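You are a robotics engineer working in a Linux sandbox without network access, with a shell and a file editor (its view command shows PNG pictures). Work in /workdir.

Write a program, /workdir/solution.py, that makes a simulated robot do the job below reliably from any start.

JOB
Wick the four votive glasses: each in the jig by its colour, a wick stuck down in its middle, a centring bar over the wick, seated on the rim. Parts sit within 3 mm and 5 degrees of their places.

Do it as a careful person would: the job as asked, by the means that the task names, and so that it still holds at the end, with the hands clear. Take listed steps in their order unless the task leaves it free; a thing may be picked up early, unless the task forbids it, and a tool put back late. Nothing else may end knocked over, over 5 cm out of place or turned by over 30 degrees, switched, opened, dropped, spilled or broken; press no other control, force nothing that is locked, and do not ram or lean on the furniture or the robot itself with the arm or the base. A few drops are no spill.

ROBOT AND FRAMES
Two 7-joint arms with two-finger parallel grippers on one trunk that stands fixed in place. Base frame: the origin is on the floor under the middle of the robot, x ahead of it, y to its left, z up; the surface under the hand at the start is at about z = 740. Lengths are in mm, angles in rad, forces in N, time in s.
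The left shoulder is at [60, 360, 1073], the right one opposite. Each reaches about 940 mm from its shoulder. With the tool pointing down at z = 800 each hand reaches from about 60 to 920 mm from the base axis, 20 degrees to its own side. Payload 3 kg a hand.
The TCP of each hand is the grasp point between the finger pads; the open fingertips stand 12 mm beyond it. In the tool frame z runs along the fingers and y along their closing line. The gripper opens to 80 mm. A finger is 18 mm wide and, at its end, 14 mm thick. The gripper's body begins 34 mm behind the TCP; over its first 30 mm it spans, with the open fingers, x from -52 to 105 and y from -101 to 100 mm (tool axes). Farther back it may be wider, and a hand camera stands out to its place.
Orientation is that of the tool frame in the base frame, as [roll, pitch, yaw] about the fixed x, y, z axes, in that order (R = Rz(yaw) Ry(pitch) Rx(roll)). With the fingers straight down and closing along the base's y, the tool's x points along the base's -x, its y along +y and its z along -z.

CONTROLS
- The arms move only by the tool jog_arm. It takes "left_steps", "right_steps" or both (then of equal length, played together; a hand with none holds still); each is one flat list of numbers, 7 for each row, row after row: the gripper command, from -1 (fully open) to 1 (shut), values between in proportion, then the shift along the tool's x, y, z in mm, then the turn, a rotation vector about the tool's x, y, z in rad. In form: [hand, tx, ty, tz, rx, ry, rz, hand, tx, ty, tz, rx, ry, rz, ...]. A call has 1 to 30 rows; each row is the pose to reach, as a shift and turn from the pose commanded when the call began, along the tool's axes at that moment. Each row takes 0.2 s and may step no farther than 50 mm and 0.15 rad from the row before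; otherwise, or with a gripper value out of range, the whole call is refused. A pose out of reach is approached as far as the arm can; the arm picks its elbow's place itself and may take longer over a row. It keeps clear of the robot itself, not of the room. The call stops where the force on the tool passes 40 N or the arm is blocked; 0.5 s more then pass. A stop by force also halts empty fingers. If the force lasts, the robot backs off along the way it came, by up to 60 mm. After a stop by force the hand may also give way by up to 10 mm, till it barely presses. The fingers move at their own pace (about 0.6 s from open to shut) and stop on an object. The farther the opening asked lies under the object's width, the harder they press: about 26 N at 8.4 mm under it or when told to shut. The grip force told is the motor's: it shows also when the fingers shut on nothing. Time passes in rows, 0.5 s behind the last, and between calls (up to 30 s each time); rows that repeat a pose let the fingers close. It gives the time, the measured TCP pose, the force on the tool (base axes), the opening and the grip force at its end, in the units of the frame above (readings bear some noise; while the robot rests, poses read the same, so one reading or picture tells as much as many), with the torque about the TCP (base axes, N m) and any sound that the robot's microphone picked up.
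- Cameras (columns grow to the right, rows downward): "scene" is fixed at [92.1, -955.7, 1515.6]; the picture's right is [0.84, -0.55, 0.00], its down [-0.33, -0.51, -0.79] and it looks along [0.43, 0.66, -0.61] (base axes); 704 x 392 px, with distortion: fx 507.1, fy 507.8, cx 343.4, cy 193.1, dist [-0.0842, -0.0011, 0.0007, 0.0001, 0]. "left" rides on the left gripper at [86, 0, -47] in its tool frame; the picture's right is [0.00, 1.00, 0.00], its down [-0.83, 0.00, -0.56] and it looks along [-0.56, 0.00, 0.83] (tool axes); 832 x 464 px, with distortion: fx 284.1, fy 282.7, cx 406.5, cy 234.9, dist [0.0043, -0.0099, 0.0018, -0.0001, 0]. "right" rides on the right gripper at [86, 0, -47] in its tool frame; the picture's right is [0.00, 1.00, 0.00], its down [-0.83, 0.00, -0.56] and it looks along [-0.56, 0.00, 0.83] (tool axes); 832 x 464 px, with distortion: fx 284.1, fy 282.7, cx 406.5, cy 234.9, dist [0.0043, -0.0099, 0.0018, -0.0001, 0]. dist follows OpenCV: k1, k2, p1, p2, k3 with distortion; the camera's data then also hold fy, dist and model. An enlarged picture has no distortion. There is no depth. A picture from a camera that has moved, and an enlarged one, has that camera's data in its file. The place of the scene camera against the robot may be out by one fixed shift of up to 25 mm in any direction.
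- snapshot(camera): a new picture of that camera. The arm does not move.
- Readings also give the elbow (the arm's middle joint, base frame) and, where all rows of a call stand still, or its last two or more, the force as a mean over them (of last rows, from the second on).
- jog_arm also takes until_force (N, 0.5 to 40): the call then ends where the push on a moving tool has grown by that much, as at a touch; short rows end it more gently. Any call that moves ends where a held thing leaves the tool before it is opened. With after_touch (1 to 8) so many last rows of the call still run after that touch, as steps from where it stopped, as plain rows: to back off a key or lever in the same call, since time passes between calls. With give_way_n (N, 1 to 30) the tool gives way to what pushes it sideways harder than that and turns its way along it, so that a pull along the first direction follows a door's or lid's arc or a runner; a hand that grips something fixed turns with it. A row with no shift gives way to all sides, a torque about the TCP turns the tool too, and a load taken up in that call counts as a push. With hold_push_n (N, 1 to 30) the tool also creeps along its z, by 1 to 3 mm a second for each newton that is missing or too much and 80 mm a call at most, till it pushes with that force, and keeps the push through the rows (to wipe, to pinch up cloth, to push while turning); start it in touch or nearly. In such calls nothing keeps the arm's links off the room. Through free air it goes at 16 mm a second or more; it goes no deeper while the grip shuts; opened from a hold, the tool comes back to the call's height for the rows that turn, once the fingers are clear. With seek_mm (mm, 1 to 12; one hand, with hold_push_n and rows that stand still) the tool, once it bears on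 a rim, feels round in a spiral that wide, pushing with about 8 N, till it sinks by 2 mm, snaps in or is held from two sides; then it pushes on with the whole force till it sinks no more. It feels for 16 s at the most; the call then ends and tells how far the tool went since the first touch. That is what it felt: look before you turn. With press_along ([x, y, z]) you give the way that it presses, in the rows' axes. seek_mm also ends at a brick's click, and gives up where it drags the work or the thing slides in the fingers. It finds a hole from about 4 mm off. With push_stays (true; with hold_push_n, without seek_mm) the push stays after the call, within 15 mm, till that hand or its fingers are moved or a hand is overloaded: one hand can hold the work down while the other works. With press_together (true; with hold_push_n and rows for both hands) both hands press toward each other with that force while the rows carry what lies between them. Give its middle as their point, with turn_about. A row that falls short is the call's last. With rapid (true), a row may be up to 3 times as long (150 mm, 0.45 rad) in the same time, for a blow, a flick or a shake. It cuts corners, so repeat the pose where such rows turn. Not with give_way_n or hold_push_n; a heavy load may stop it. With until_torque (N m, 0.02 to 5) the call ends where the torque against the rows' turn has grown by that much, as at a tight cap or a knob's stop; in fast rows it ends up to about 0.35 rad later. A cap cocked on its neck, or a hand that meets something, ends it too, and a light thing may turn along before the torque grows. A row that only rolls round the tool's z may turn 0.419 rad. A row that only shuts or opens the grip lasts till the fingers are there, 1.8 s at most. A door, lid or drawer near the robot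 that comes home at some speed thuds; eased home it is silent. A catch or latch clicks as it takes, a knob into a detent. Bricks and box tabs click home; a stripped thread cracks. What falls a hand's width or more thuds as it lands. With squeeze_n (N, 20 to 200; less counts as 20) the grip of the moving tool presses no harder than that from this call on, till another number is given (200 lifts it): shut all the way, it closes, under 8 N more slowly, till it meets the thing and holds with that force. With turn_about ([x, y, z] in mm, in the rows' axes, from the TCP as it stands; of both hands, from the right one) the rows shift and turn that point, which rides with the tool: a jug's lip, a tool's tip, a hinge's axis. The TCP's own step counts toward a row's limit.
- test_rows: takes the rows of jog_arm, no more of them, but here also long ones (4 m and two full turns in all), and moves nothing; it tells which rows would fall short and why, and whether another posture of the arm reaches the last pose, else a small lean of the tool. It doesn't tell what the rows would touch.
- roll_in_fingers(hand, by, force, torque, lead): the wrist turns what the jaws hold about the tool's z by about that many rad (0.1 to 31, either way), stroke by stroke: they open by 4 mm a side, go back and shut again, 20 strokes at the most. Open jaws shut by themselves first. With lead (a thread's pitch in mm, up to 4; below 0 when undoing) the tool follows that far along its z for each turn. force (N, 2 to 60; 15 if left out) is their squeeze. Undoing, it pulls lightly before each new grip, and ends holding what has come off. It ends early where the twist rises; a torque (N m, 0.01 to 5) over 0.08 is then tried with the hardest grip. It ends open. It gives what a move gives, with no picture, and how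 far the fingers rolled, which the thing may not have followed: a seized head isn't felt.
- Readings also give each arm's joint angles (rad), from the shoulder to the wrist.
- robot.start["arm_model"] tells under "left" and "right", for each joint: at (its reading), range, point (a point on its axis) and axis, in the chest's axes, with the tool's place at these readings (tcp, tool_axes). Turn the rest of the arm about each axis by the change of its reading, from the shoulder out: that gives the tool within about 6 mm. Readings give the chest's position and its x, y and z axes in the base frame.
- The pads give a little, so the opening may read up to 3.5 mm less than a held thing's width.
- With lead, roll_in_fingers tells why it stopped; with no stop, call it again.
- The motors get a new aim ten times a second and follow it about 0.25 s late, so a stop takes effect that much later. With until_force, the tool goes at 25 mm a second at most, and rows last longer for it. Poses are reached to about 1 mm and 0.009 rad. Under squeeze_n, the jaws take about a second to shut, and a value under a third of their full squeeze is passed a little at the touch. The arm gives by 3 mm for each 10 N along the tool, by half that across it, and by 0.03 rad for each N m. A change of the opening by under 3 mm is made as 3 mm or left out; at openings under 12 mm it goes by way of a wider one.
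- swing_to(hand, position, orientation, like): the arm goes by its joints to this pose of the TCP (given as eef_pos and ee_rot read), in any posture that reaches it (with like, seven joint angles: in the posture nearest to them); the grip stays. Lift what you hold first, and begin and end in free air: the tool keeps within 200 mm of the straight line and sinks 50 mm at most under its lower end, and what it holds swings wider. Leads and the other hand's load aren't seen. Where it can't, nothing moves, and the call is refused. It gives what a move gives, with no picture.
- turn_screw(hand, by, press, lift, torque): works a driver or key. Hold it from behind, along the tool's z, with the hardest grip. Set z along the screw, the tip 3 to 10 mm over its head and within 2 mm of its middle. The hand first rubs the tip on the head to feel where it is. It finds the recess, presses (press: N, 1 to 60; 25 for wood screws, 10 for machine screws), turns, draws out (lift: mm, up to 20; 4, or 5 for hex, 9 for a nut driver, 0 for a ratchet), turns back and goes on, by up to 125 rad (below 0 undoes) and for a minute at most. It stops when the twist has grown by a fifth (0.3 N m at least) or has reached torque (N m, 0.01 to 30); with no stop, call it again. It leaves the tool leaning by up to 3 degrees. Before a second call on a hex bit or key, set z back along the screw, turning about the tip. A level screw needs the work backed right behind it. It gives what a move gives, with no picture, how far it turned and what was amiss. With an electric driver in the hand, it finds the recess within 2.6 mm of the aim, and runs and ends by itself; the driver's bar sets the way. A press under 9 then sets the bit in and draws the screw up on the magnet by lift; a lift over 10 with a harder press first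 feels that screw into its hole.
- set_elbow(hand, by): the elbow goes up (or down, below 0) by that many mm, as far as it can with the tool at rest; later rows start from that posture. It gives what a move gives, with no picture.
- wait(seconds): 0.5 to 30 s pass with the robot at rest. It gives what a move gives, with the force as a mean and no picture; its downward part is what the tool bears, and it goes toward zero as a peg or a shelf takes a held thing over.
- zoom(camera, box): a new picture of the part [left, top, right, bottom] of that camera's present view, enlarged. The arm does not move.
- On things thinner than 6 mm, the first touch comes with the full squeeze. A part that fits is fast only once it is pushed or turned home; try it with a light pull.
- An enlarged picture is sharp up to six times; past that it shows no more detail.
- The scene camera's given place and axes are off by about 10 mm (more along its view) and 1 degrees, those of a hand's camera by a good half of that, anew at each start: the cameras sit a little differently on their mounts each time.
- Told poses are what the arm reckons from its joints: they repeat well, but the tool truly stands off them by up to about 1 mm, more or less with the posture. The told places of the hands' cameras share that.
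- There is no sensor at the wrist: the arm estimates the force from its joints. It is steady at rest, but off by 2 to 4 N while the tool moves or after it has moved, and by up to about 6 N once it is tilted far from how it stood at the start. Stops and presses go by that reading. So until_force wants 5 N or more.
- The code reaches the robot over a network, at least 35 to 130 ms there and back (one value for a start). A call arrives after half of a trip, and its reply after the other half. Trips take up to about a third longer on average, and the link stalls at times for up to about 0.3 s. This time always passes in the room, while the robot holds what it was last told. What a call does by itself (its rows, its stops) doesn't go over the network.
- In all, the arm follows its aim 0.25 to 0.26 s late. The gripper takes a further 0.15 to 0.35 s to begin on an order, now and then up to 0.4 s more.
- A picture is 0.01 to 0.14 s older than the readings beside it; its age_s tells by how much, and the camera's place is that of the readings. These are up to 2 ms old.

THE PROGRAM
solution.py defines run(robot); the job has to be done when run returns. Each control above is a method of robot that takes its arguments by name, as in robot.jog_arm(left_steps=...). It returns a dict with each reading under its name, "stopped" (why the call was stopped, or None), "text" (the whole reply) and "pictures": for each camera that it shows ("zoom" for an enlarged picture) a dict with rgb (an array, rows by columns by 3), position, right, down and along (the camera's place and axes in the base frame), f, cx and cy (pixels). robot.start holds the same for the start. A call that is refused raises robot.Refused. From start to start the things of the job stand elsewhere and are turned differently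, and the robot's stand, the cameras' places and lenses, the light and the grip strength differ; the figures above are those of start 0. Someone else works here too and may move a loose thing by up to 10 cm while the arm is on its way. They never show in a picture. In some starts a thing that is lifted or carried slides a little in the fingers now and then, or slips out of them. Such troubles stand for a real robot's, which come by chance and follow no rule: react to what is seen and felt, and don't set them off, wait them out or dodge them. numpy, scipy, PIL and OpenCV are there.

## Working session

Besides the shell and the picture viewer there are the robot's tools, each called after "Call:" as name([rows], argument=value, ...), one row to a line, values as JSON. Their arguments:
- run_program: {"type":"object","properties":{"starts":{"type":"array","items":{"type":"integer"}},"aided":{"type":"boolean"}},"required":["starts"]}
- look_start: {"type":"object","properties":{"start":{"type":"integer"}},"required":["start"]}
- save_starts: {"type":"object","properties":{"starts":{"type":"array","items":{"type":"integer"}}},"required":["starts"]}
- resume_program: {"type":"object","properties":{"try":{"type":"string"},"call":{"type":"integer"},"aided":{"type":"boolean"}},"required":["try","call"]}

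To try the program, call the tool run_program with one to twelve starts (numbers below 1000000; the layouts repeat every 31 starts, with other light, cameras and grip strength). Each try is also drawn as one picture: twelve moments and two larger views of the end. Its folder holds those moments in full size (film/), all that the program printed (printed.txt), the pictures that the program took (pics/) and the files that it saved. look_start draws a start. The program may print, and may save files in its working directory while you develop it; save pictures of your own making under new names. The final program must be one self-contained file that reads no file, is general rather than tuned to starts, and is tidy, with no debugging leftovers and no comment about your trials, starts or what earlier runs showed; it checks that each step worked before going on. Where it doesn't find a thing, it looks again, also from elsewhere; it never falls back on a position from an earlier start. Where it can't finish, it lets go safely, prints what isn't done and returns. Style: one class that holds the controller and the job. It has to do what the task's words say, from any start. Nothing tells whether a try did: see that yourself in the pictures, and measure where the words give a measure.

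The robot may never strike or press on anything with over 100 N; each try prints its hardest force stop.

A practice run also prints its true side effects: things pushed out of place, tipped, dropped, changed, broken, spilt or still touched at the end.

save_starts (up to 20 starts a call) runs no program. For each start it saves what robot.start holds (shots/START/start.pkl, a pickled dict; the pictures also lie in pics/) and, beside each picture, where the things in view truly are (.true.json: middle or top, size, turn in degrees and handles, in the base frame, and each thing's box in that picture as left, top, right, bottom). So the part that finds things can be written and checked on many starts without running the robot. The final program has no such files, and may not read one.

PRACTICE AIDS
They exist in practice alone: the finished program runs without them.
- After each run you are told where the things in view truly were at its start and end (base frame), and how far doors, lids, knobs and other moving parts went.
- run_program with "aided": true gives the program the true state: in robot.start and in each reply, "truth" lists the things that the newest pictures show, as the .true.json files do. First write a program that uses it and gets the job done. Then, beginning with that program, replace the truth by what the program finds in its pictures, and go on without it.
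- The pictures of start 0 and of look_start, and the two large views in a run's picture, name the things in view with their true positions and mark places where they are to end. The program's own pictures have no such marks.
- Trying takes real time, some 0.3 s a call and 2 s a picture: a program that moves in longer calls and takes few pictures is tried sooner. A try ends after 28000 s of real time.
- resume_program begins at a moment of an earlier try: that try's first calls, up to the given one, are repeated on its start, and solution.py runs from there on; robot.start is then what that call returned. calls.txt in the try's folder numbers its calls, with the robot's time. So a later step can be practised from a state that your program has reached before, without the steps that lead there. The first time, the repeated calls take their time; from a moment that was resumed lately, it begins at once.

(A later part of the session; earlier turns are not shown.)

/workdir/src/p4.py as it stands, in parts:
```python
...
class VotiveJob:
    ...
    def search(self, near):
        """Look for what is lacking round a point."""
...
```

```bash
cd /workdir; cat > dev/sb.sh <<'EOF'
#!/bin/bash
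# sb.sh run start pattern before after
grep -m1 -B${4:-8} -A${5:-8} "SETBACK.*$3" runs/0$1_start$2/log.txt | grep -v found | sed 's/ q \[[^]]*\]//; s/  */ /g' | cut -c1-${6:-170}; echo
EOF
chmod +x dev/sb.sh; dev/sb.sh 19 318 slipped 7 10 400; dev/sb.sh 19 311 "did not go" 14 16 330; dev/sb.sh 19 320 wick 5 12; dev/sb.sh 19 336 "cannot get" 5 12
```

```text
[76 119.5s r210] jog right 8 [506.7, -185.5, 924.0] F [-0.1, 2.6, -1.6] w 71.9 0.1
[77 122.4s r214] jog right 8 [582.6, 18.3, 835.8] F [1.3, 2.7, -0.1] w 71.9 0.1
[78 122.4s r216] fit sight glass x [0.11 1.71] p [584.27 19. 740. ] tilt 0.0 yaw 0.0 sup 0.92 ERR [0.27 1. 0. ] truetilt 0
[79 125.0s r219] jog right 4 {'until_force': 10} [582.8, 19.5, 788.4] F [0.2, 2.1, 1.1] w 71.9 0.1
[80 126.8s r221] jog right 1 [583.2, 19.2, 788.5] F [0.5, 1.8, 1.2] w 53.5 43.7
[80 126.8s r221] picked [583.37 19.23 788.35 0.87 -0. 0. ] held [-0.63 -0. 48.5 ] w 53.5
[81 129.0s r225] jog right 6 [659.0, -126.1, 876.4] F [-0.8, 1.6, 0.1] w 0.0 5.5 MSG stopped in row 6 (right hand): the held thing left the tool; the commanded pose is now the measured one
[81 129.0s r225] SETBACK seat_glass a glass slipped out of the fingers
[81 129.0s r225] > recover a glass slipped out of the fingers
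[81 129.0s r225] > search [ 659. -126.1 876.4]
[82 131.2s r227] jog right 8 [631.1, -137.2, 959.7] F [0.8, 1.4, -1.6] w 79.9 0.0
[83 131.2s r230] > survey
[83 131.2s r230] > seat_glass [yellow blue green]
[83 131.2s r230] > pick right blueglass[629.81 -55.23 740. ]
[84 133.6s r232] jog right 7 [629.2, -55.1, 835.6] F [-0.5, 2.7, -0.2] w 71.9 0.0
[85 133.6s r235] fit sight glass x [-0.91 0.8 ] p [628.9 -54.42 740. ] tilt 0.0 yaw 0.0 sup 0.93 ERR [-0.1 1.58 0. ] truetilt 0
[86 136.2s r237] jog right 4 {'until_force': 10} [628.6, -54.3, 788.4] F [-1.5, 2.2, -0.7] w 71.9 0.1

[47 75.1s r148] fit sight glass x [-0.55 1.08] p [524.44 29.87 740. ] tilt 0.0 yaw 0.0 sup 0.88 ERR [-0.56 0.87 0. ] truetilt 0
[48 77.8s r150] jog right 4 {'until_force': 10} [524.3, 29.6, 787.2] F [-0.8, 1.6, 1.5] w 72.0 0.0
[49 79.7s r154] jog right 1 [524.1, 29.7, 787.5] F [-0.3, 1.7, 1.4] w 53.2 37.2
[49 79.7s r154] picked [524.24 29.72 787.55 1.05 -0. -0. ] held [-0.32 -0. 47.5 ] w 53.2
[50 82.1s r158] jog right 5 [562.6, -45.5, 826.9] F [-1.1, 1.6, -0.1] w 52.9 36.7
[51 83.7s r161] jog right 5 [620.3, -161.4, 827.5] F [-0.6, 0.8, -1.4] w 52.9 37.1
[52 83.7s r164] fit seat_glass jig x [-0.04 0.23] p [ 612.58 -202.92 740. ] tilt 0.0 yaw 0.0 sup 0.90 
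[52 83.7s r164] fit sight_held glass x [ 4.29 11.12 0.07 0.71] p [ 614.21 -165.57 768.67] tilt 4.0 yaw 40.1 sup 0.68 ERR [-9.22 -6.08 5.6 ] truetilt 0
[52 83.7s r164] fit sight_held glass x [-0.75 1.21 -0.01 1.49] p [ 620.17 -159.47 778.49] tilt 0.5 yaw 40.2 sup 0.13 ERR [-5.1 -1.52 15.49] truetilt 0
[53 84.7s r166] jog right 1 [623.7, -159.4, 826.2] F [-1.6, -0.4, -0.7] w 52.9 37.3
[54 85.8s r168] jog right 9 {'until_force': 7.0} [623.7, -159.5, 826.1] F [-1.7, 0.0, 0.7] w 52.9 36.8 TOUCH
[55 87.9s r172] jog right 8 {'hold_push_n': 12} [624.1, -159.0, 825.9] F [-5.0, -1.0, 12.1] w 52.9 37.3
[56 104.7s r204] jog right 8 {'hold_push_n': 12, 'seek_mm': 3} [623.6, -162.0, 825.3] F [-0.4, 2.4, 4.2] w 52.6 35.0 MSG the right tool went since the first touch: [-0.7, -3.2, -0.6]
[57 121.5s r239] jog right 8 {'hold_push_n': 12, 'seek_mm': 5} [628.0, -158.9, 825.5] F [-6.0, 5.8, 7.9] w 52.6 35.9 MSG the right tool went since the first touch: [4.4, 3.0, 0.1]
[57 121.5s r239] SETBACK seat_glass the pink glass did not go into its pocket
[57 121.5s r239] > recover the pink glass did not go into its pocket
[58 122.7s r243] jog right 3 [628.1, -161.4, 861.5] F [-1.8, 1.0, -3.9] w 52.6 35.8
[58 122.7s r243] > set_aside right
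[59 124.2s r246] jog right 5 [484.5, -160.0, 825.2] F [-0.7, 2.1, -1.2] w 52.6 35.2
[60 126.0s r249] jog right 6 {'until_force': 7.0} [484.5, -160.4, 806.5] F [0.3, 2.8, 1.7] w 52.6 35.9
[61 127.3s r251] jog right 5 {'until_force': 7.0} [484.4, -159.5, 803.8] F [-0.3, 2.8, 2.0] w 52.6 35.8 TOUCH
[61 127.3s r251] > let_go right 48
[62 128.3s r252] jog right 1 [484.7, -160.6, 803.8] F [-0.5, 2.8, 0.7] w 65.7 0.1
[63 129.4s r254] jog right 3 [484.6, -160.5, 851.7] F [-2.2, 2.5, -1.4] w 65.7 0.1
[63 129.4s r254] > survey
[63 129.4s r254] > seat_glass [yellow blue pink green]
[63 129.4s r254] > pick left pinkglass[ 482.61 -162.24 740. ]
[64 131.5s r256] jog right 7 [437.1, -330.5, 956.1] F [-0.4, 2.2, 0.7] w 65.7 0.1
[65 133.3s r258] jog right 6 [389.8, -499.3, 1060.3] F [-1.9, 1.4, -1.0] w 65.7 0.0
[66 135.4s r260] jog left 8 [445.8, 46.6, 923.4] F [-2.4, 0.9, 1.3] w 72.0 0.0

[153 241.5s r394] > stick_wick [yellow]
[153 241.5s r394] > pick right wick[ 786.91 -517.56 744. ]
[154 243.8s r396] jog right 7 [635.4, -375.2, 872.9] F [-0.2, 0.3, 0.9] w 23.7 0.1
[155 245.8s r398] jog right 7 [786.6, -517.6, 869.7] F [-0.3, -0.6, 0.3] w 23.7 0.0
[156 245.8s r400] fit sight wick x [-1.09 2.17] p [ 785.82 -515.39 744. ] tilt 0.0 yaw 0.0 sup 0.33 ERR [ -6.18 -143.39 0. ] truetilt 0
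[156 245.8s r400] SETBACK pick a wick is no longer where it was seen
[156 245.8s r400] > recover a wick is no longer where it was seen
[157 247.2s r401] jog right 3 [786.5, -517.5, 908.9] F [0.0, 0.3, -1.1] w 23.7 0.1
[157 247.2s r401] > search [ 786.91 -517.56 744. ]
[158 249.4s r402] jog right 8 [744.6, -508.1, 960.0] F [-1.3, 0.0, 0.7] w 79.7 0.1
[159 249.4s r404] > survey
[159 249.4s r404] > stick_wick [yellow]
[159 249.4s r404] > pick right wick[ 793.37 -372.18 740. ]
[160 251.8s r406] jog right 7 [793.0, -371.8, 865.0] F [-0.2, -0.4, 0.3] w 24.0 0.0
[161 251.8s r408] fit sight wick x [1.48 1.66] p [ 794.84 -370.53 740. ] tilt 0.0 yaw 0.0 sup 0.89 ERR [ 2.84 1.47 -4. ] truetilt 0
[162 254.4s r410] jog right 5 [794.7, -370.4, 817.2] F [-0.9, -0.4, 0.2] w 1.6 38.2
[162 254.4s r410] picked [ 794.77 -370.46 817.1 0.35 -0. 0. ] held [-0.25 -0. 77.2 ] w 1.6

[105 160.2s r280] jog left 8 [389.2, 370.3, 1060.1] F [0.4, 1.1, 0.9] w 65.7 0.1
[106 163.1s r283] jog right 8 [570.8, -599.0, 953.4] F [-0.4, -0.9, 0.1] w 79.8 0.1
[107 165.5s r285] jog right 8 [750.9, -698.6, 872.1] F [-2.1, 0.6, -0.2] w 79.8 0.1
[108 167.7s r286] jog right 8 [842.9, -748.2, 794.2] F [-0.9, 1.0, 0.5] w 79.8 0.1
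[109 167.7s r289] fit sight bar x [0.53 1.17 0.01] p [ 850.11 -753.39 740. ] tilt 0.0 yaw 51.0 sup 0.83 ERR [-0.89 -0.39 0. ] truetilt 0 dyaw 0.0
[109 167.7s r289] SETBACK pick the right hand cannot get at a bar
[109 167.7s r289] > recover the right hand cannot get at a bar
[110 169.0s r290] jog right 3 [842.4, -748.6, 833.0] F [0.3, 0.8, 0.2] w 79.8 0.0
[110 169.0s r290] > survey
[110 169.0s r291] > stick_wick [yellow blue pink green]
[110 169.0s r291] > pick right wick[ 599.76 -574.06 744. ]
[111 172.5s r293] jog right 9 [770.1, -697.0, 871.6] F [-1.9, -0.7, 2.5] w 24.1 0.1
[112 174.7s r295] jog right 8 [673.0, -626.4, 872.9] F [-0.6, -2.2, 0.9] w 24.1 0.1
[113 176.9s r297] jog right 8 [599.9, -574.2, 868.6] F [-0.9, -0.2, 2.1] w 24.1 0.1
[114 176.9s r299] fit sight wick x [-0.38 1.36] p [ 599.37 -572.7 744. ] tilt 0.0 yaw 0.0 sup 0.82 ERR [-0.63 0.3 0. ] truetilt 0
[115 179.4s r302] jog right 5 [599.3, -573.2, 821.1] F [-0.7, -1.0, 0.1] w 1.7 26.2
[115 179.4s r302] picked [ 599.34 -572.95 821.05 0. 0. -0. ] held [ 0.08 0. 77.1 ] w 1.7
```

```bash
cd /workdir; cat > dev/odd.py <<'EOF'
import sys,re,glob,numpy as np
for f in sorted(glob.glob(f'/workdir/runs/{int(sys.argv[1]):03d}_*/log.txt')):
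    s=f.split('start')[1].split('/')[0]; T=open(f).read()
    print(s,'press',T.count("{'hold_push_n': 12}"),'seek',T.count('seek_mm'),'again',T.count('> pick_again'),'barpress',T.count("11.0}"),'aside',T.count('> set_aside'),'msg',len(re.findall('MSG (?!the \w+ tool went|stopped in row . \(\w+ hand\): it sank)',T)))
    for l in T.split('\n'):
        m=re.search(r'sight_held (\w+) x \[(.*?)\].*sup ([\d.]+)( ERR \[(.*?)\] truetilt (\d+))?',l)
        if not m: continue
        x=np.array(m[2].split(),float); e=np.array(m[5].split(),float) if m[5] else np.zeros(3)
        if abs(x[[0,1,3]]).max()>1.6 or abs(x[2])>0.03 or abs(e).max()>1.7 or float(m[3])<0.5: print('   ',re.sub(' +',' ',l)[:170])
EOF
python3 dev/odd.py 19 2>/dev/null
```

```text
24 press 4 seek 2 again 0 barpress 4 aside 6 msg 0
311 press 3 seek 2 again 0 barpress 4 aside 6 msg 0
    [52 83.7s r164] fit sight_held glass x [ 4.29 11.12 0.07 0.71] p [ 614.21 -165.57 768.67] tilt 4.0 yaw 40.1 sup 0.68 ERR [-9.22 -6.08 5.6 ] truetilt 0
    [52 83.7s r164] fit sight_held glass x [-0.75 1.21 -0.01 1.49] p [ 620.17 -159.47 778.49] tilt 0.5 yaw 40.2 sup 0.13 ERR [-5.1 -1.52 15.49] truetilt 0
312 press 1 seek 0 again 0 barpress 4 aside 4 msg 0
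313 press 2 seek 0 again 0 barpress 4 aside 6 msg 0
314 press 1 seek 0 again 0 barpress 4 aside 5 msg 0
    [53 80.0s r157] fit sight_held glass x [-5.1 4.15 0.11 0.24] p [ 671.17 -110.84 776.14] tilt 5.9 yaw -59.7 sup 0.64 ERR [ 1.69 -2.64 -4.03] truetilt 0
    [108 165.1s r302] fit sight_held glass x [ 0.32 -1.53 0.05 -0.16] p [ 671.93 -283.91 781.27] tilt 3.0 yaw 100.2 sup 0.83 ERR [ 0.67 -2.28 1.22] truetilt 0
    [108 165.1s r302] fit sight_held glass x [ 0.98 -0.27 -0. 0.24] p [ 671.13 -281.66 779.79] tilt 0.2 yaw 100.2 sup 0.78 ERR [ 0.17 -1.77 -0.21] truetilt 0
    [174 263.8s r463] fit sight_held bar x [-1.08 1.47 0. 0.51] p [672.73 -27.22 857.76] tilt 0.1 yaw -0.2 sup 0.95 ERR [ 1.74 -1.22 -0.24] truetilt 0 dyaw -0.2
318 press 1 seek 0 again 0 barpress 4 aside 7 msg 1
319 press 0 seek 0 again 0 barpress 4 aside 7 msg 0
    [90 141.7s r249] fit sight_held glass x [ 1.04 0.09 0. -0.08] p [ 667.53 -279.73 779.54] tilt 0.2 yaw 30.1 sup 0.88 ERR [-2.52 -0.62 -0.46] truetilt 0
    [90 141.7s r249] fit sight_held glass x [ 1.04 0.1 0. -0.09] p [ 667.54 -279.73 779.53] tilt 0.2 yaw 30.1 sup 0.88 ERR [-2.52 -0.62 -0.47] truetilt 0
    [118 186.3s r314] fit sight_held glass x [ 0.88 0.38 -0. -0.08] p [ 666.99 -196.53 779.4 ] tilt 0.2 yaw 29.8 sup 0.89 ERR [-3.12 -0.44 -0.6 ] truetilt 0
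    [118 186.3s r314] fit sight_held glass x [ 0.86 0.39 -0. -0.09] p [ 667.01 -196.52 779.39] tilt 0.2 yaw 29.8 sup 0.89 ERR [-3.1 -0.43 -0.61] truetilt 0
    [146 229.7s r377] fit sight_held pinched x [0. 0. 0.01 0.04] p [669.34 -25.89 830.4 ] tilt 0.6 yaw 50.1 sup 0.71 ERR [-2.31 0.45 -0.61] truetilt 0
    [160 250.8s r404] fit sight_held pinched x [-0. 0.01 0.01 0.13] p [ 669.84 -110.77 830.07] tilt 0.3 yaw 39.8 sup 0.74 ERR [-2.98 -0.57 0.07] truetilt 0
    [174 271.3s r430] fit sight_held pinched x [-0. 0.01 0.01 0.27] p [ 664.93 -194.35 829.78] tilt 0.7 yaw 30.1 sup 0.81 ERR [-2.75 0.12 -0.22] truetilt 0
    [187 290.5s r457] fit sight_held pinched x [-0.01 0.01 0.01 0.36] p [ 666.03 -278.8 830.11] tilt 0.4 yaw 29.9 sup 0.80 ERR [-2.68 0.24 0.11] truetilt 0
    [201 311.7s r489] fit sight_held bar x [-0.44 0.26 -0. 0.18] p [668.47 -27.32 859.34] tilt 0.2 yaw -0.2 sup 0.97 ERR [-2.51 -0.32 -0.66] truetilt 0 dyaw -0.2
    [213 329.3s r518] fit sight_held bar x [-0.21 0.33 0. 0.21] p [ 668.23 -111.92 859.13] tilt 0.1 yaw -0.1 sup 0.97 ERR [-2.77 0.09 0.13] truetilt 0 dyaw -0.1
    [225 347.1s r544] fit sight_held bar x [-0.18 0.77 -0. 0.2 ] p [ 667. -195.38 859.92] tilt 0.4 yaw 0.3 sup 0.94 ERR [-2.02 0.58 -0.08] truetilt 0 dyaw 0.3
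    [237 365.3s r568] fit sight_held bar x [1.54 0.1 0. 0.23] p [ 665.96 -278.85 859.41] tilt 0.1 yaw 0.2 sup 0.96 ERR [-2.04 0.17 -0.59] truetilt 0 dyaw 0.2
320 press 0 seek 0 again 0 barpress 4 aside 5 msg 0
    [146 230.0s r380] fit sight_held pinched x [-0.01 0. 0. 0.43] p [ 621.51 -192.72 829.88] tilt 0.3 yaw 29.8 sup 0.87 ERR [ 0.38 2.05 -0.12] truetilt 0
    [164 256.9s r415] fit sight_held pinched x [ 0.01 -0.01 -0.01 0.37] p [ 620.37 -277.5 829.87] tilt 0.5 yaw 29.9 sup 0.90 ERR [ 3.11 2.19 -4.13] truetilt 0
    [178 280.3s r445] fit sight_held bar x [ 0.05 -0.18 0. 0.56] p [619.48 -25.26 860.12] tilt 0.2 yaw 0.1 sup 0.98 ERR [0.5 1.76 0.12] truetilt 0 dyaw 0.1
321 press 1 seek 0 again 0 barpress 4 aside 6 msg 0
323 press 1 seek 0 again 0 barpress 4 aside 4 msg 0
336 press 0 seek 0 again 0 barpress 4 aside 5 msg 0
    [174 269.8s r435] fit sight_held bar x [-0.74 2.66 0.01 0.18] p [ 621.46 -176.56 857.71] tilt 0.5 yaw -0.1 sup 0.94 ERR [-0.49 0.41 -0.3 ] truetilt 0 dyaw -0.1
    [203 318.4s r515] fit sight_held bar x [-0.4 2.76 0.01 0.41] p [ 619.75 -343.99 857.5 ] tilt 0.7 yaw -0.3 sup 0.87 ERR [-0.15 0.03 0.5 ] truetilt 0 dyaw -0.3
339 press 3 seek 1 again 0 barpress 4 aside 5 msg 0
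```

```bash
cd /workdir && wc -l src/* && cat src/p1.py
```

```text
   97 src/dbg.py
  378 src/p1.py
  157 src/p2.py
  140 src/p3.py
  740 src/p4.py
 1512 total
"""Wick four votive glasses: glasses into the jig, then the wicks, then the centring bars.

Lengths are in mm and angles in rad. A hand's pose is [x, y, z, yaw, lean, tilt]: with the
angles at zero the fingers point down and close along the base's y; lean turns them about
their closing line, away from the hand camera, and tilt takes that line out of level. A thing
has a frame (R, p) in the middle of its underside, with z up when it stands.
"""
import itertools
from types import SimpleNamespace as Record

import cv2
import numpy as np
from scipy.optimize import least_squares, linear_sum_assignment
from scipy.spatial.transform import Rotation

HANDS = ("left", "right")
UP = np.array([0.0, 0.0, 1.0])
TABLE_Z = 740.0
WORK_CENTRE, WORK_HALF = (650.0, -230.0), (370.0, 690.0)

JIG_HALF, JIG_HEIGHT = (49.0, 168.0), 22.0
POCKET_X, POCKET_YS, POCKET_FLOOR = 8.0, (-126.0, -42.0, 42.0, 126.0), 8.0
DOT_X, DOT_RADIUS = -36.0, 8.4
GLASS_RADIUS, GLASS_BORE, GLASS_HEIGHT, GLASS_FLOOR, GLASS_HEEL = 27.0, 24.0, 62.0, 6.0, 3.0
WICK_RADIUS, WICK_HEIGHT, TAB_RADIUS, TAB_HEIGHT = 1.3, 92.0, 10.0, 1.5
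BAR_HALF, BAR_HEIGHT, BAR_BOSS, SLOT_HALF = (36.0, 9.0), 16.0, 4.0, (6.0, 2.5)
BOARD_HALF, BOARD_HEIGHT = (110.0, 35.0), 4.0
LEAFLET_HALF, LEAFLET_LENGTH, LEAFLET_LEAN, LEAFLET_DEPTH = 210.0, 302.0, 0.51, 195.0

# Tints: log(red / green) and log(blue / green), less those of the table.
TINTS = {"yellow": (0.24, -0.51), "blue": (-0.13, 0.29),
         "pink": (0.36, 0.11), "green": (-0.22, -0.15)}

CAMERA_AT = np.array([86.0, 0.0, -47.5])
CAMERA_AXES = np.array([[0.0, 1.0, 0.0], [-0.8268, 0.0, -0.5625], [-0.5625, 0.0, 0.8268]]).T
FULL_OPENING = 80.0
PAD_AT = np.array([0.0, 0.0, 3.0])

STAGES = ("glass in the jig", "wick stuck down", "bar on the rim")
WICK_PRESS, BAR_PRESS = 13.0, 11.0
ROWS_PER_CALL = 9

HOME = {"left": (390, 370, 1060, 0, 0, 0), "right": (390, -500, 1060, 0, 0, 0)}
LOOKOUTS = {"left": [(410, 90, 1080, 0, 0, 0), (610, 110, 1040, 0, 0, 0)],
            "right": [(450, -260, 1090, 0, 0, 0), (620, -540, 1035, 0, -0.15, 0),
                      (440, -560, 1035, 0, -0.15, 0)]}


# ---------------------------------------------------------------- geometry

def unit(v):
    return v / (np.linalg.norm(v, axis=-1, keepdims=True) + 1e-9)


def wrap(angle, period=2 * np.pi):
    return (angle + period / 2) % period - period / 2


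def turn(axis, angles):
    """Rotation matrices about one axis."""
    return Rotation.from_rotvec(np.multiply.outer(angles, axis)).as_matrix()


def heading(R):
    return np.arctan2(R[1, 0], R[0, 0])


def tool_axes(poses):
    """The tool's orientation for one pose or many."""
    angles = np.asarray(poses)[..., [3, 5, 4]] * (1, 1, -1)
    return Rotation.from_euler("ZXY", angles).as_matrix() * (-1, 1, -1)


def tool_angles(R):
    return Rotation.from_matrix(R * (-1, 1, -1)).as_euler("ZXY")[[0, 2, 1]] * (1, -1, 1)


def raised(pose, by):
    return pose + np.multiply.outer(by, [0, 0, 1, 0, 0, 0])


def grid(*axes):
    return np.stack(np.meshgrid(*axes, indexing="ij"), -1)


# ---------------------------------------------------------------- outlines
# An outline lists a thing's visible edges as rows of [point, tangent] in its own frame,
# for a camera at `eye` in that frame.

def circle(x, y, z, radius, count):
    a = np.linspace(0, 2 * np.pi, count, endpoint=False)
    return np.c_[x + radius * np.cos(a), y + radius * np.sin(a), z + 0 * a,
                 -np.sin(a), np.cos(a), 0 * a]


def line(start, end, count):
    along = np.subtract(end, start)
    points = start + np.outer((np.arange(count) + 1) / (count + 1), along)
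    return np.c_[points, np.tile(unit(along), (count, 1))]


def rectangle(half, z, counts):
    x, y = half
    return np.vstack([line((-x, k * y, z), (x, k * y, z), counts[0]) for k in (-1, 1)]
                     + [line((k * x, -y, z), (k * x, y, z), counts[1]) for k in (-1, 1)])


def flanks(eye, radius, low, high, count):
    """The two silhouette lines of an upright cylinder."""
    distance = np.hypot(eye[0], eye[1])
    if distance < radius + 15:
        return np.empty((0, 6))
    angles = np.arctan2(eye[1], eye[0]) + np.array([-1, 1]) * np.arccos(radius / distance)
    return np.vstack([line((x, y, low), (x, y, high), count)
                      for x, y in radius * np.c_[np.cos(angles), np.sin(angles)]])


def rim_outline(eye):
    return np.vstack([circle(0, 0, GLASS_HEIGHT, r, 48) for r in (GLASS_RADIUS, GLASS_BORE)])


def bridged_rim_outline(eye):
    rim = rim_outline(eye)
    return rim[np.abs(rim[:, 1]) > BAR_HALF[1] + 3]


def glass_outline(eye):
    foot = circle(0, 0, GLASS_HEEL, GLASS_RADIUS, 48)
    foot = foot[((eye[:2] - foot[:, :2]) * foot[:, :2]).sum(1) > 0]
    return np.vstack([rim_outline(eye), foot, flanks(eye, GLASS_RADIUS, 0, GLASS_HEIGHT, 12)])


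def tab_outline(eye):
    return circle(0, 0, TAB_HEIGHT, TAB_RADIUS, 40)


def wick_outline(eye):
    return np.vstack([tab_outline(eye), flanks(eye, WICK_RADIUS, 6, WICK_HEIGHT, 16)])


def pinched_wick_outline(eye):
    """A wick looks narrower between the fingers."""
    across = unit(np.cross(UP, eye))
    narrow = np.eye(3) - 0.12 * np.outer(across, across)
    return (wick_outline(eye).reshape(-1, 3) @ narrow).reshape(-1, 6)


def wick_end_outline(eye):
    return np.vstack([circle(0, 0, WICK_HEIGHT, WICK_RADIUS, 16),
                      flanks(eye, WICK_RADIUS, WICK_HEIGHT - 14, WICK_HEIGHT, 10)])


def bar_outline(eye):
    lower = rectangle(BAR_HALF, BAR_BOSS, (20, 6))
    outward = np.sign(lower[:, :2]) * np.abs(lower[:, [4, 3]])
    facing = (unit(eye - lower[:, :3])[:, :2] * outward).sum(1) > 0.1
    lower[np.abs(lower[:, 0]) < 19, 2] = 0
    return np.vstack([rectangle(BAR_HALF, BAR_HEIGHT, (20, 8)), lower[facing],
                      rectangle(SLOT_HALF, BAR_HEIGHT, (8, 5))])


def jig_outline(eye):
    return np.vstack([rectangle(JIG_HALF, JIG_HEIGHT, (44, 16))]
                     + [circle(DOT_X, y, JIG_HEIGHT, DOT_RADIUS, 24) for y in POCKET_YS])


def leaflet_outline(eye):
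    """The card's border and ruled panels; its frame is in the middle of its lower edge."""
    def at(y, t):
        return t * np.sin(LEAFLET_LEAN), y, 2 + t * np.cos(LEAFLET_LEAN)
    return np.vstack([line(at(-LEAFLET_HALF, t), at(LEAFLET_HALF, t), 20) for t in (0, 140)]
                     + [line(at(y, 0), at(y, 270), 10)
                        for y in (-LEAFLET_HALF, -67.3, 67.3, LEAFLET_HALF)])


# ---------------------------------------------------------------- camera
# A view is a picture with the tool's frame (R, p) and the record of its camera. The
# camera's `mount` is its shift and turn away from the nominal place on the hand.

def tool_frame_of(picture):
    axes = np.array([picture["right"], picture["down"], picture["along"]]).T
    R = Rotation.from_matrix(axes @ CAMERA_AXES.T).as_matrix()
    return R, np.asarray(picture["position"]) - R @ CAMERA_AT


def make_view(picture, camera, opening):
    R, p = tool_frame_of(picture)
    image = cv2.GaussianBlur(np.asarray(picture["rgb"], np.float32), (0, 0), 0.8)
    view = Record(R=R, p=p + camera.offset, camera=camera, image=image, blurred={},
                  focal=np.array([picture["f"], picture.get("fy", picture["f"])]),
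                  centre=np.array([picture["cx"], picture["cy"]]),
                  distortion=picture.get("dist", np.zeros(5)))
    log = np.log(image + 8)
    view.colour = np.dstack([log[..., 0] - log[..., 1], log[..., 2] - log[..., 1], log[..., 1]])

    # Edge directions as doubled angles, of a length that saturates for clear edges.
    gx, gy = (cv2.Sobel(image, cv2.CV_32F, *d, scale=1 / 8) for d in ((1, 0), (0, 1)))
    xx, yy, xy = (gx * gx).sum(2), (gy * gy).sum(2), (gx * gy).sum(2)
    grain = max(3.0, 5 * float(np.median((xx + yy)[::4, ::4])))
    view.edges = np.dstack([xx - yy, 2 * xy]) / (xx + yy + grain)[..., None]
    view.faint = np.sqrt(grain)

    view.clear = np.zeros(image.shape[:2], np.float32)
    view.clear[4:-4, 4:-4] = 1
    sections = [(13, -0.3, 15), (-7, -0.3, 15), (-24, 7, 25), (-36, 7, 25)]
    for side, part in itertools.product((-1, 1), zip(sections, sections[1:])):
        corners = [(x, side * (opening / 2 + y), z)
                   for z, *ys in part for y in ys for x in (-10.5, 10.5)]
        pixels = project(view, view.p + np.array(corners) @ R.T)
        cv2.fillConvexPoly(view.clear, cv2.convexHull(pixels.astype(np.int32)), 0)
    view.edges *= view.clear[..., None]
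    return view


def eye_of(view):
    return view.p + view.R @ (CAMERA_AT + view.camera.mount[:3])


def project(view, points):
    axes = view.R @ CAMERA_AXES @ Rotation.from_rotvec(view.camera.mount[3:]).as_matrix()
    q = (points - eye_of(view)) @ axes
    depth = np.maximum(q[..., 2], 1.0)
    x, y = np.clip(q[..., 0] / depth, -9, 9), np.clip(q[..., 1] / depth, -9, 9)
    if np.any(view.distortion):
        k1, k2, p1, p2, k3 = view.distortion
        r = np.minimum(x * x + y * y, 4.0)
        gain = 1 + r * (k1 + r * (k2 + r * k3))
        x, y = (x * gain + 2 * p1 * x * y + p2 * (r + 2 * x * x),
                y * gain + 2 * p2 * x * y + p1 * (r + 2 * y * y))
    return np.stack([x, y], -1) * view.focal + view.centre


def sample(layer, pixels):
    """A picture layer's values at a two-dimensional array of pixels; zero outside it."""
    return cv2.remap(layer, pixels.astype(np.float32), None, cv2.INTER_LINEAR)


def level_grid(centre, half, step, z):
    xs, ys = (c + np.arange(-h, h + step / 2, step) for c, h in zip(centre, half))
    return grid(xs, ys, [z])[:, :, 0]


def colours_at(view, points):
    """Tints and log brightness against the table's, and whether the points are in sight."""
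    pixels = project(view, points)
    seen = sample(view.clear, pixels)
    return (sample(view.colour, pixels) - view.camera.table) * seen[..., None], seen


def table_colour(view):
    pixels = project(view, level_grid(WORK_CENTRE, (200, 450), 5, TABLE_Z))
    return np.median(sample(view.colour, pixels)[sample(view.clear, pixels) > 0.9], axis=0)


def ramp(value, low, high):
    return np.clip((value - low) / (high - low), 0, 1).astype(np.float32)


def likeness(colours, tint):
    """From 0 to 1: how well colours match a tint, which glare may have paled."""
    length = np.linalg.norm(tint)
    along = colours[..., :2] @ np.array(tint) / length
    across = np.abs(colours[..., :2] @ np.array([-tint[1], tint[0]])) / length
    return (ramp(along, 0.2 * length, 0.5 * length)
            * ramp(np.arctan2(across, along), 0.55, 0.3))


def peaks(score, least, apart, most):
    """Indices of the highest peaks of a map, at least `apart` cells from each other."""
    score, found = score.astype(np.float32), []
    while len(found) < most and score.max() > least:
        i, j = np.unravel_index(score.argmax(), score.shape)
        found.append((i, j))
        cv2.circle(score, (int(j), int(i)), int(apart), -1.0, -1)
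    return found


def mean_over(layer, mask):
    return cv2.filter2D(layer, -1, (mask / mask.sum()).astype(np.float32),
                        borderType=cv2.BORDER_CONSTANT)


# ---------------------------------------------------------------- fitting outlines

def image_outline(view, outline, R, p):
    """Pixels and edge normals of an outline, for one frame or many."""
    R = np.swapaxes(R, -1, -2)
    points = outline[:, :3] @ R + p[..., None, :]
    pixels = project(view, points)
    along = unit(project(view, points + 0.2 * outline[:, 3:] @ R) - pixels)
    return pixels, along[..., ::-1] * (1, -1)


def agreement(view, outline, R, p, blur):
    """For many frames: how well each outline point lies along an edge, and if it is in sight."""
    blur = round(min(max(blur, 0.5), 8.0) * 2) / 2
    if blur not in view.blurred:
        view.blurred[blur] = cv2.GaussianBlur(view.edges, (0, 0), blur)
    pixels, n = image_outline(view, outline, R, p)
    field = sample(view.blurred[blur], pixels)
    return (field[..., 0] * (n[..., 0] ** 2 - n[..., 1] ** 2)
            + field[..., 1] * 2 * n[..., 0] * n[..., 1]), sample(view.clear, pixels)


def nearest_edges(view, outline, R, p, reach):
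    """The outline's points that have an edge within `reach` pixels, with edge and normal."""
    pixels, normals = image_outline(view, outline, R, p)
    steps = np.arange(-reach - 1, reach + 1.01, 0.5)
    across = pixels[:, None] + steps[:, None] * normals[:, None]
    along = (normals[:, ::-1] * (1, -1))[:, None]
    profile = sum(sample(view.image, across + k * along) for k in (-1.3, 0, 1.3)) / 3
    slope = np.linalg.norm(profile[:, 2:] - profile[:, :-2], axis=2)
    before, here, after = slope[:, :-2], slope[:, 1:-1], slope[:, 2:]
    strength = here * ((here > before) & (here >= after) & (here > view.faint))
    best = (np.sqrt(strength) * np.exp(-(steps[2:-2] / reach) ** 2)).argmax(1)
    at = np.arange(len(best)), best
    bend = np.minimum(before[at] - 2 * here[at] + after[at], -1e-6)
    shift = steps[2:-2][best] + 0.25 * (before[at] - after[at]) / bend
    good = (strength[at] > 0) & (sample(view.clear, across).min(1) > 0.9)
    return outline[good, :3], (pixels + shift[:, None] * normals)[good], normals[good]


def scale_at(view, point):
    """Pixels to the mm at a point."""
    return view.focal[0] / np.linalg.norm(point - eye_of(view))


def outline_in(view, shape, R, p):
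    return shape((eye_of(view) - p) @ R)


def refine(views, shape, frame, x, spread, reaches):
    """Least-squares fit of an outline to the edges near it; `frame` maps x to (R, p)."""
    for reach in reaches:
        R, p = frame(x)
        found = [nearest_edges(v, outline_in(v, shape, R, p), R, p, reach) for v in views]

        def misses(y):
            R, p = frame(y)
            return np.concatenate([((project(v, points @ R.T + p) - edges) * normals).sum(1)
                                   for v, (points, edges, normals) in zip(views, found)]
                                  + [y / spread])
        x = least_squares(misses, x, loss="cauchy", f_scale=reach / 4, x_scale=spread,
                          max_nfev=15).x
    return x


def support(views, shape, R, p):
    """From 0 to 1: how much of an outline the pictures bear out."""
    parts = [agreement(v, outline_in(v, shape, R, p), R[None], p[None], 0.5) for v in views]
    score, seen = (np.hstack(part) for part in zip(*parts))
    return score.sum() / max(seen.sum(), 0.5 * seen.size)


def fit(views, shape, frame, spans, steps):
    """Search x within `spans` for the frame in which an outline fits best, then refine it."""
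    trials = grid(*[np.arange(-round(s / d), round(s / d) + 1) * d
                    for s, d in zip(spans, steps)]).reshape(-1, len(spans))
    R, p = frame(np.zeros(len(spans)))
    score = -0.03 * ((trials / spans) ** 2).mean(1)
    for view in views:
        outline, blur = outline_in(view, shape, R, p), 0.5 * steps[0] * scale_at(view, p)
        for i in range(0, len(trials), 2000):
            chunk = slice(i, i + 2000)
            score[chunk] += agreement(view, outline, *frame(trials[chunk]), blur)[0].mean(1)
    reach = np.clip(1.2 * steps[0] * max(scale_at(v, p) for v in views), 2.5, 7)
    x = refine(views, shape, frame, trials[score.argmax()], np.array(spans, float),
               (reach, 2.5, 2))
    R, p = frame(x)
    return Record(R=R, p=p, x=x, support=support(views, shape, R, p))


def standing(p, yaw=0.0):
    """Frames of an upright thing, by x = [shift in x, shift in y] and, if given, its turn."""
    def frame(x):
        angle = yaw + (x[..., 2] if x.shape[-1] > 2 else 0 * x[..., 0])
        return turn(UP, angle), p + x[..., :2] @ np.eye(3)[:2]
    return frame
```

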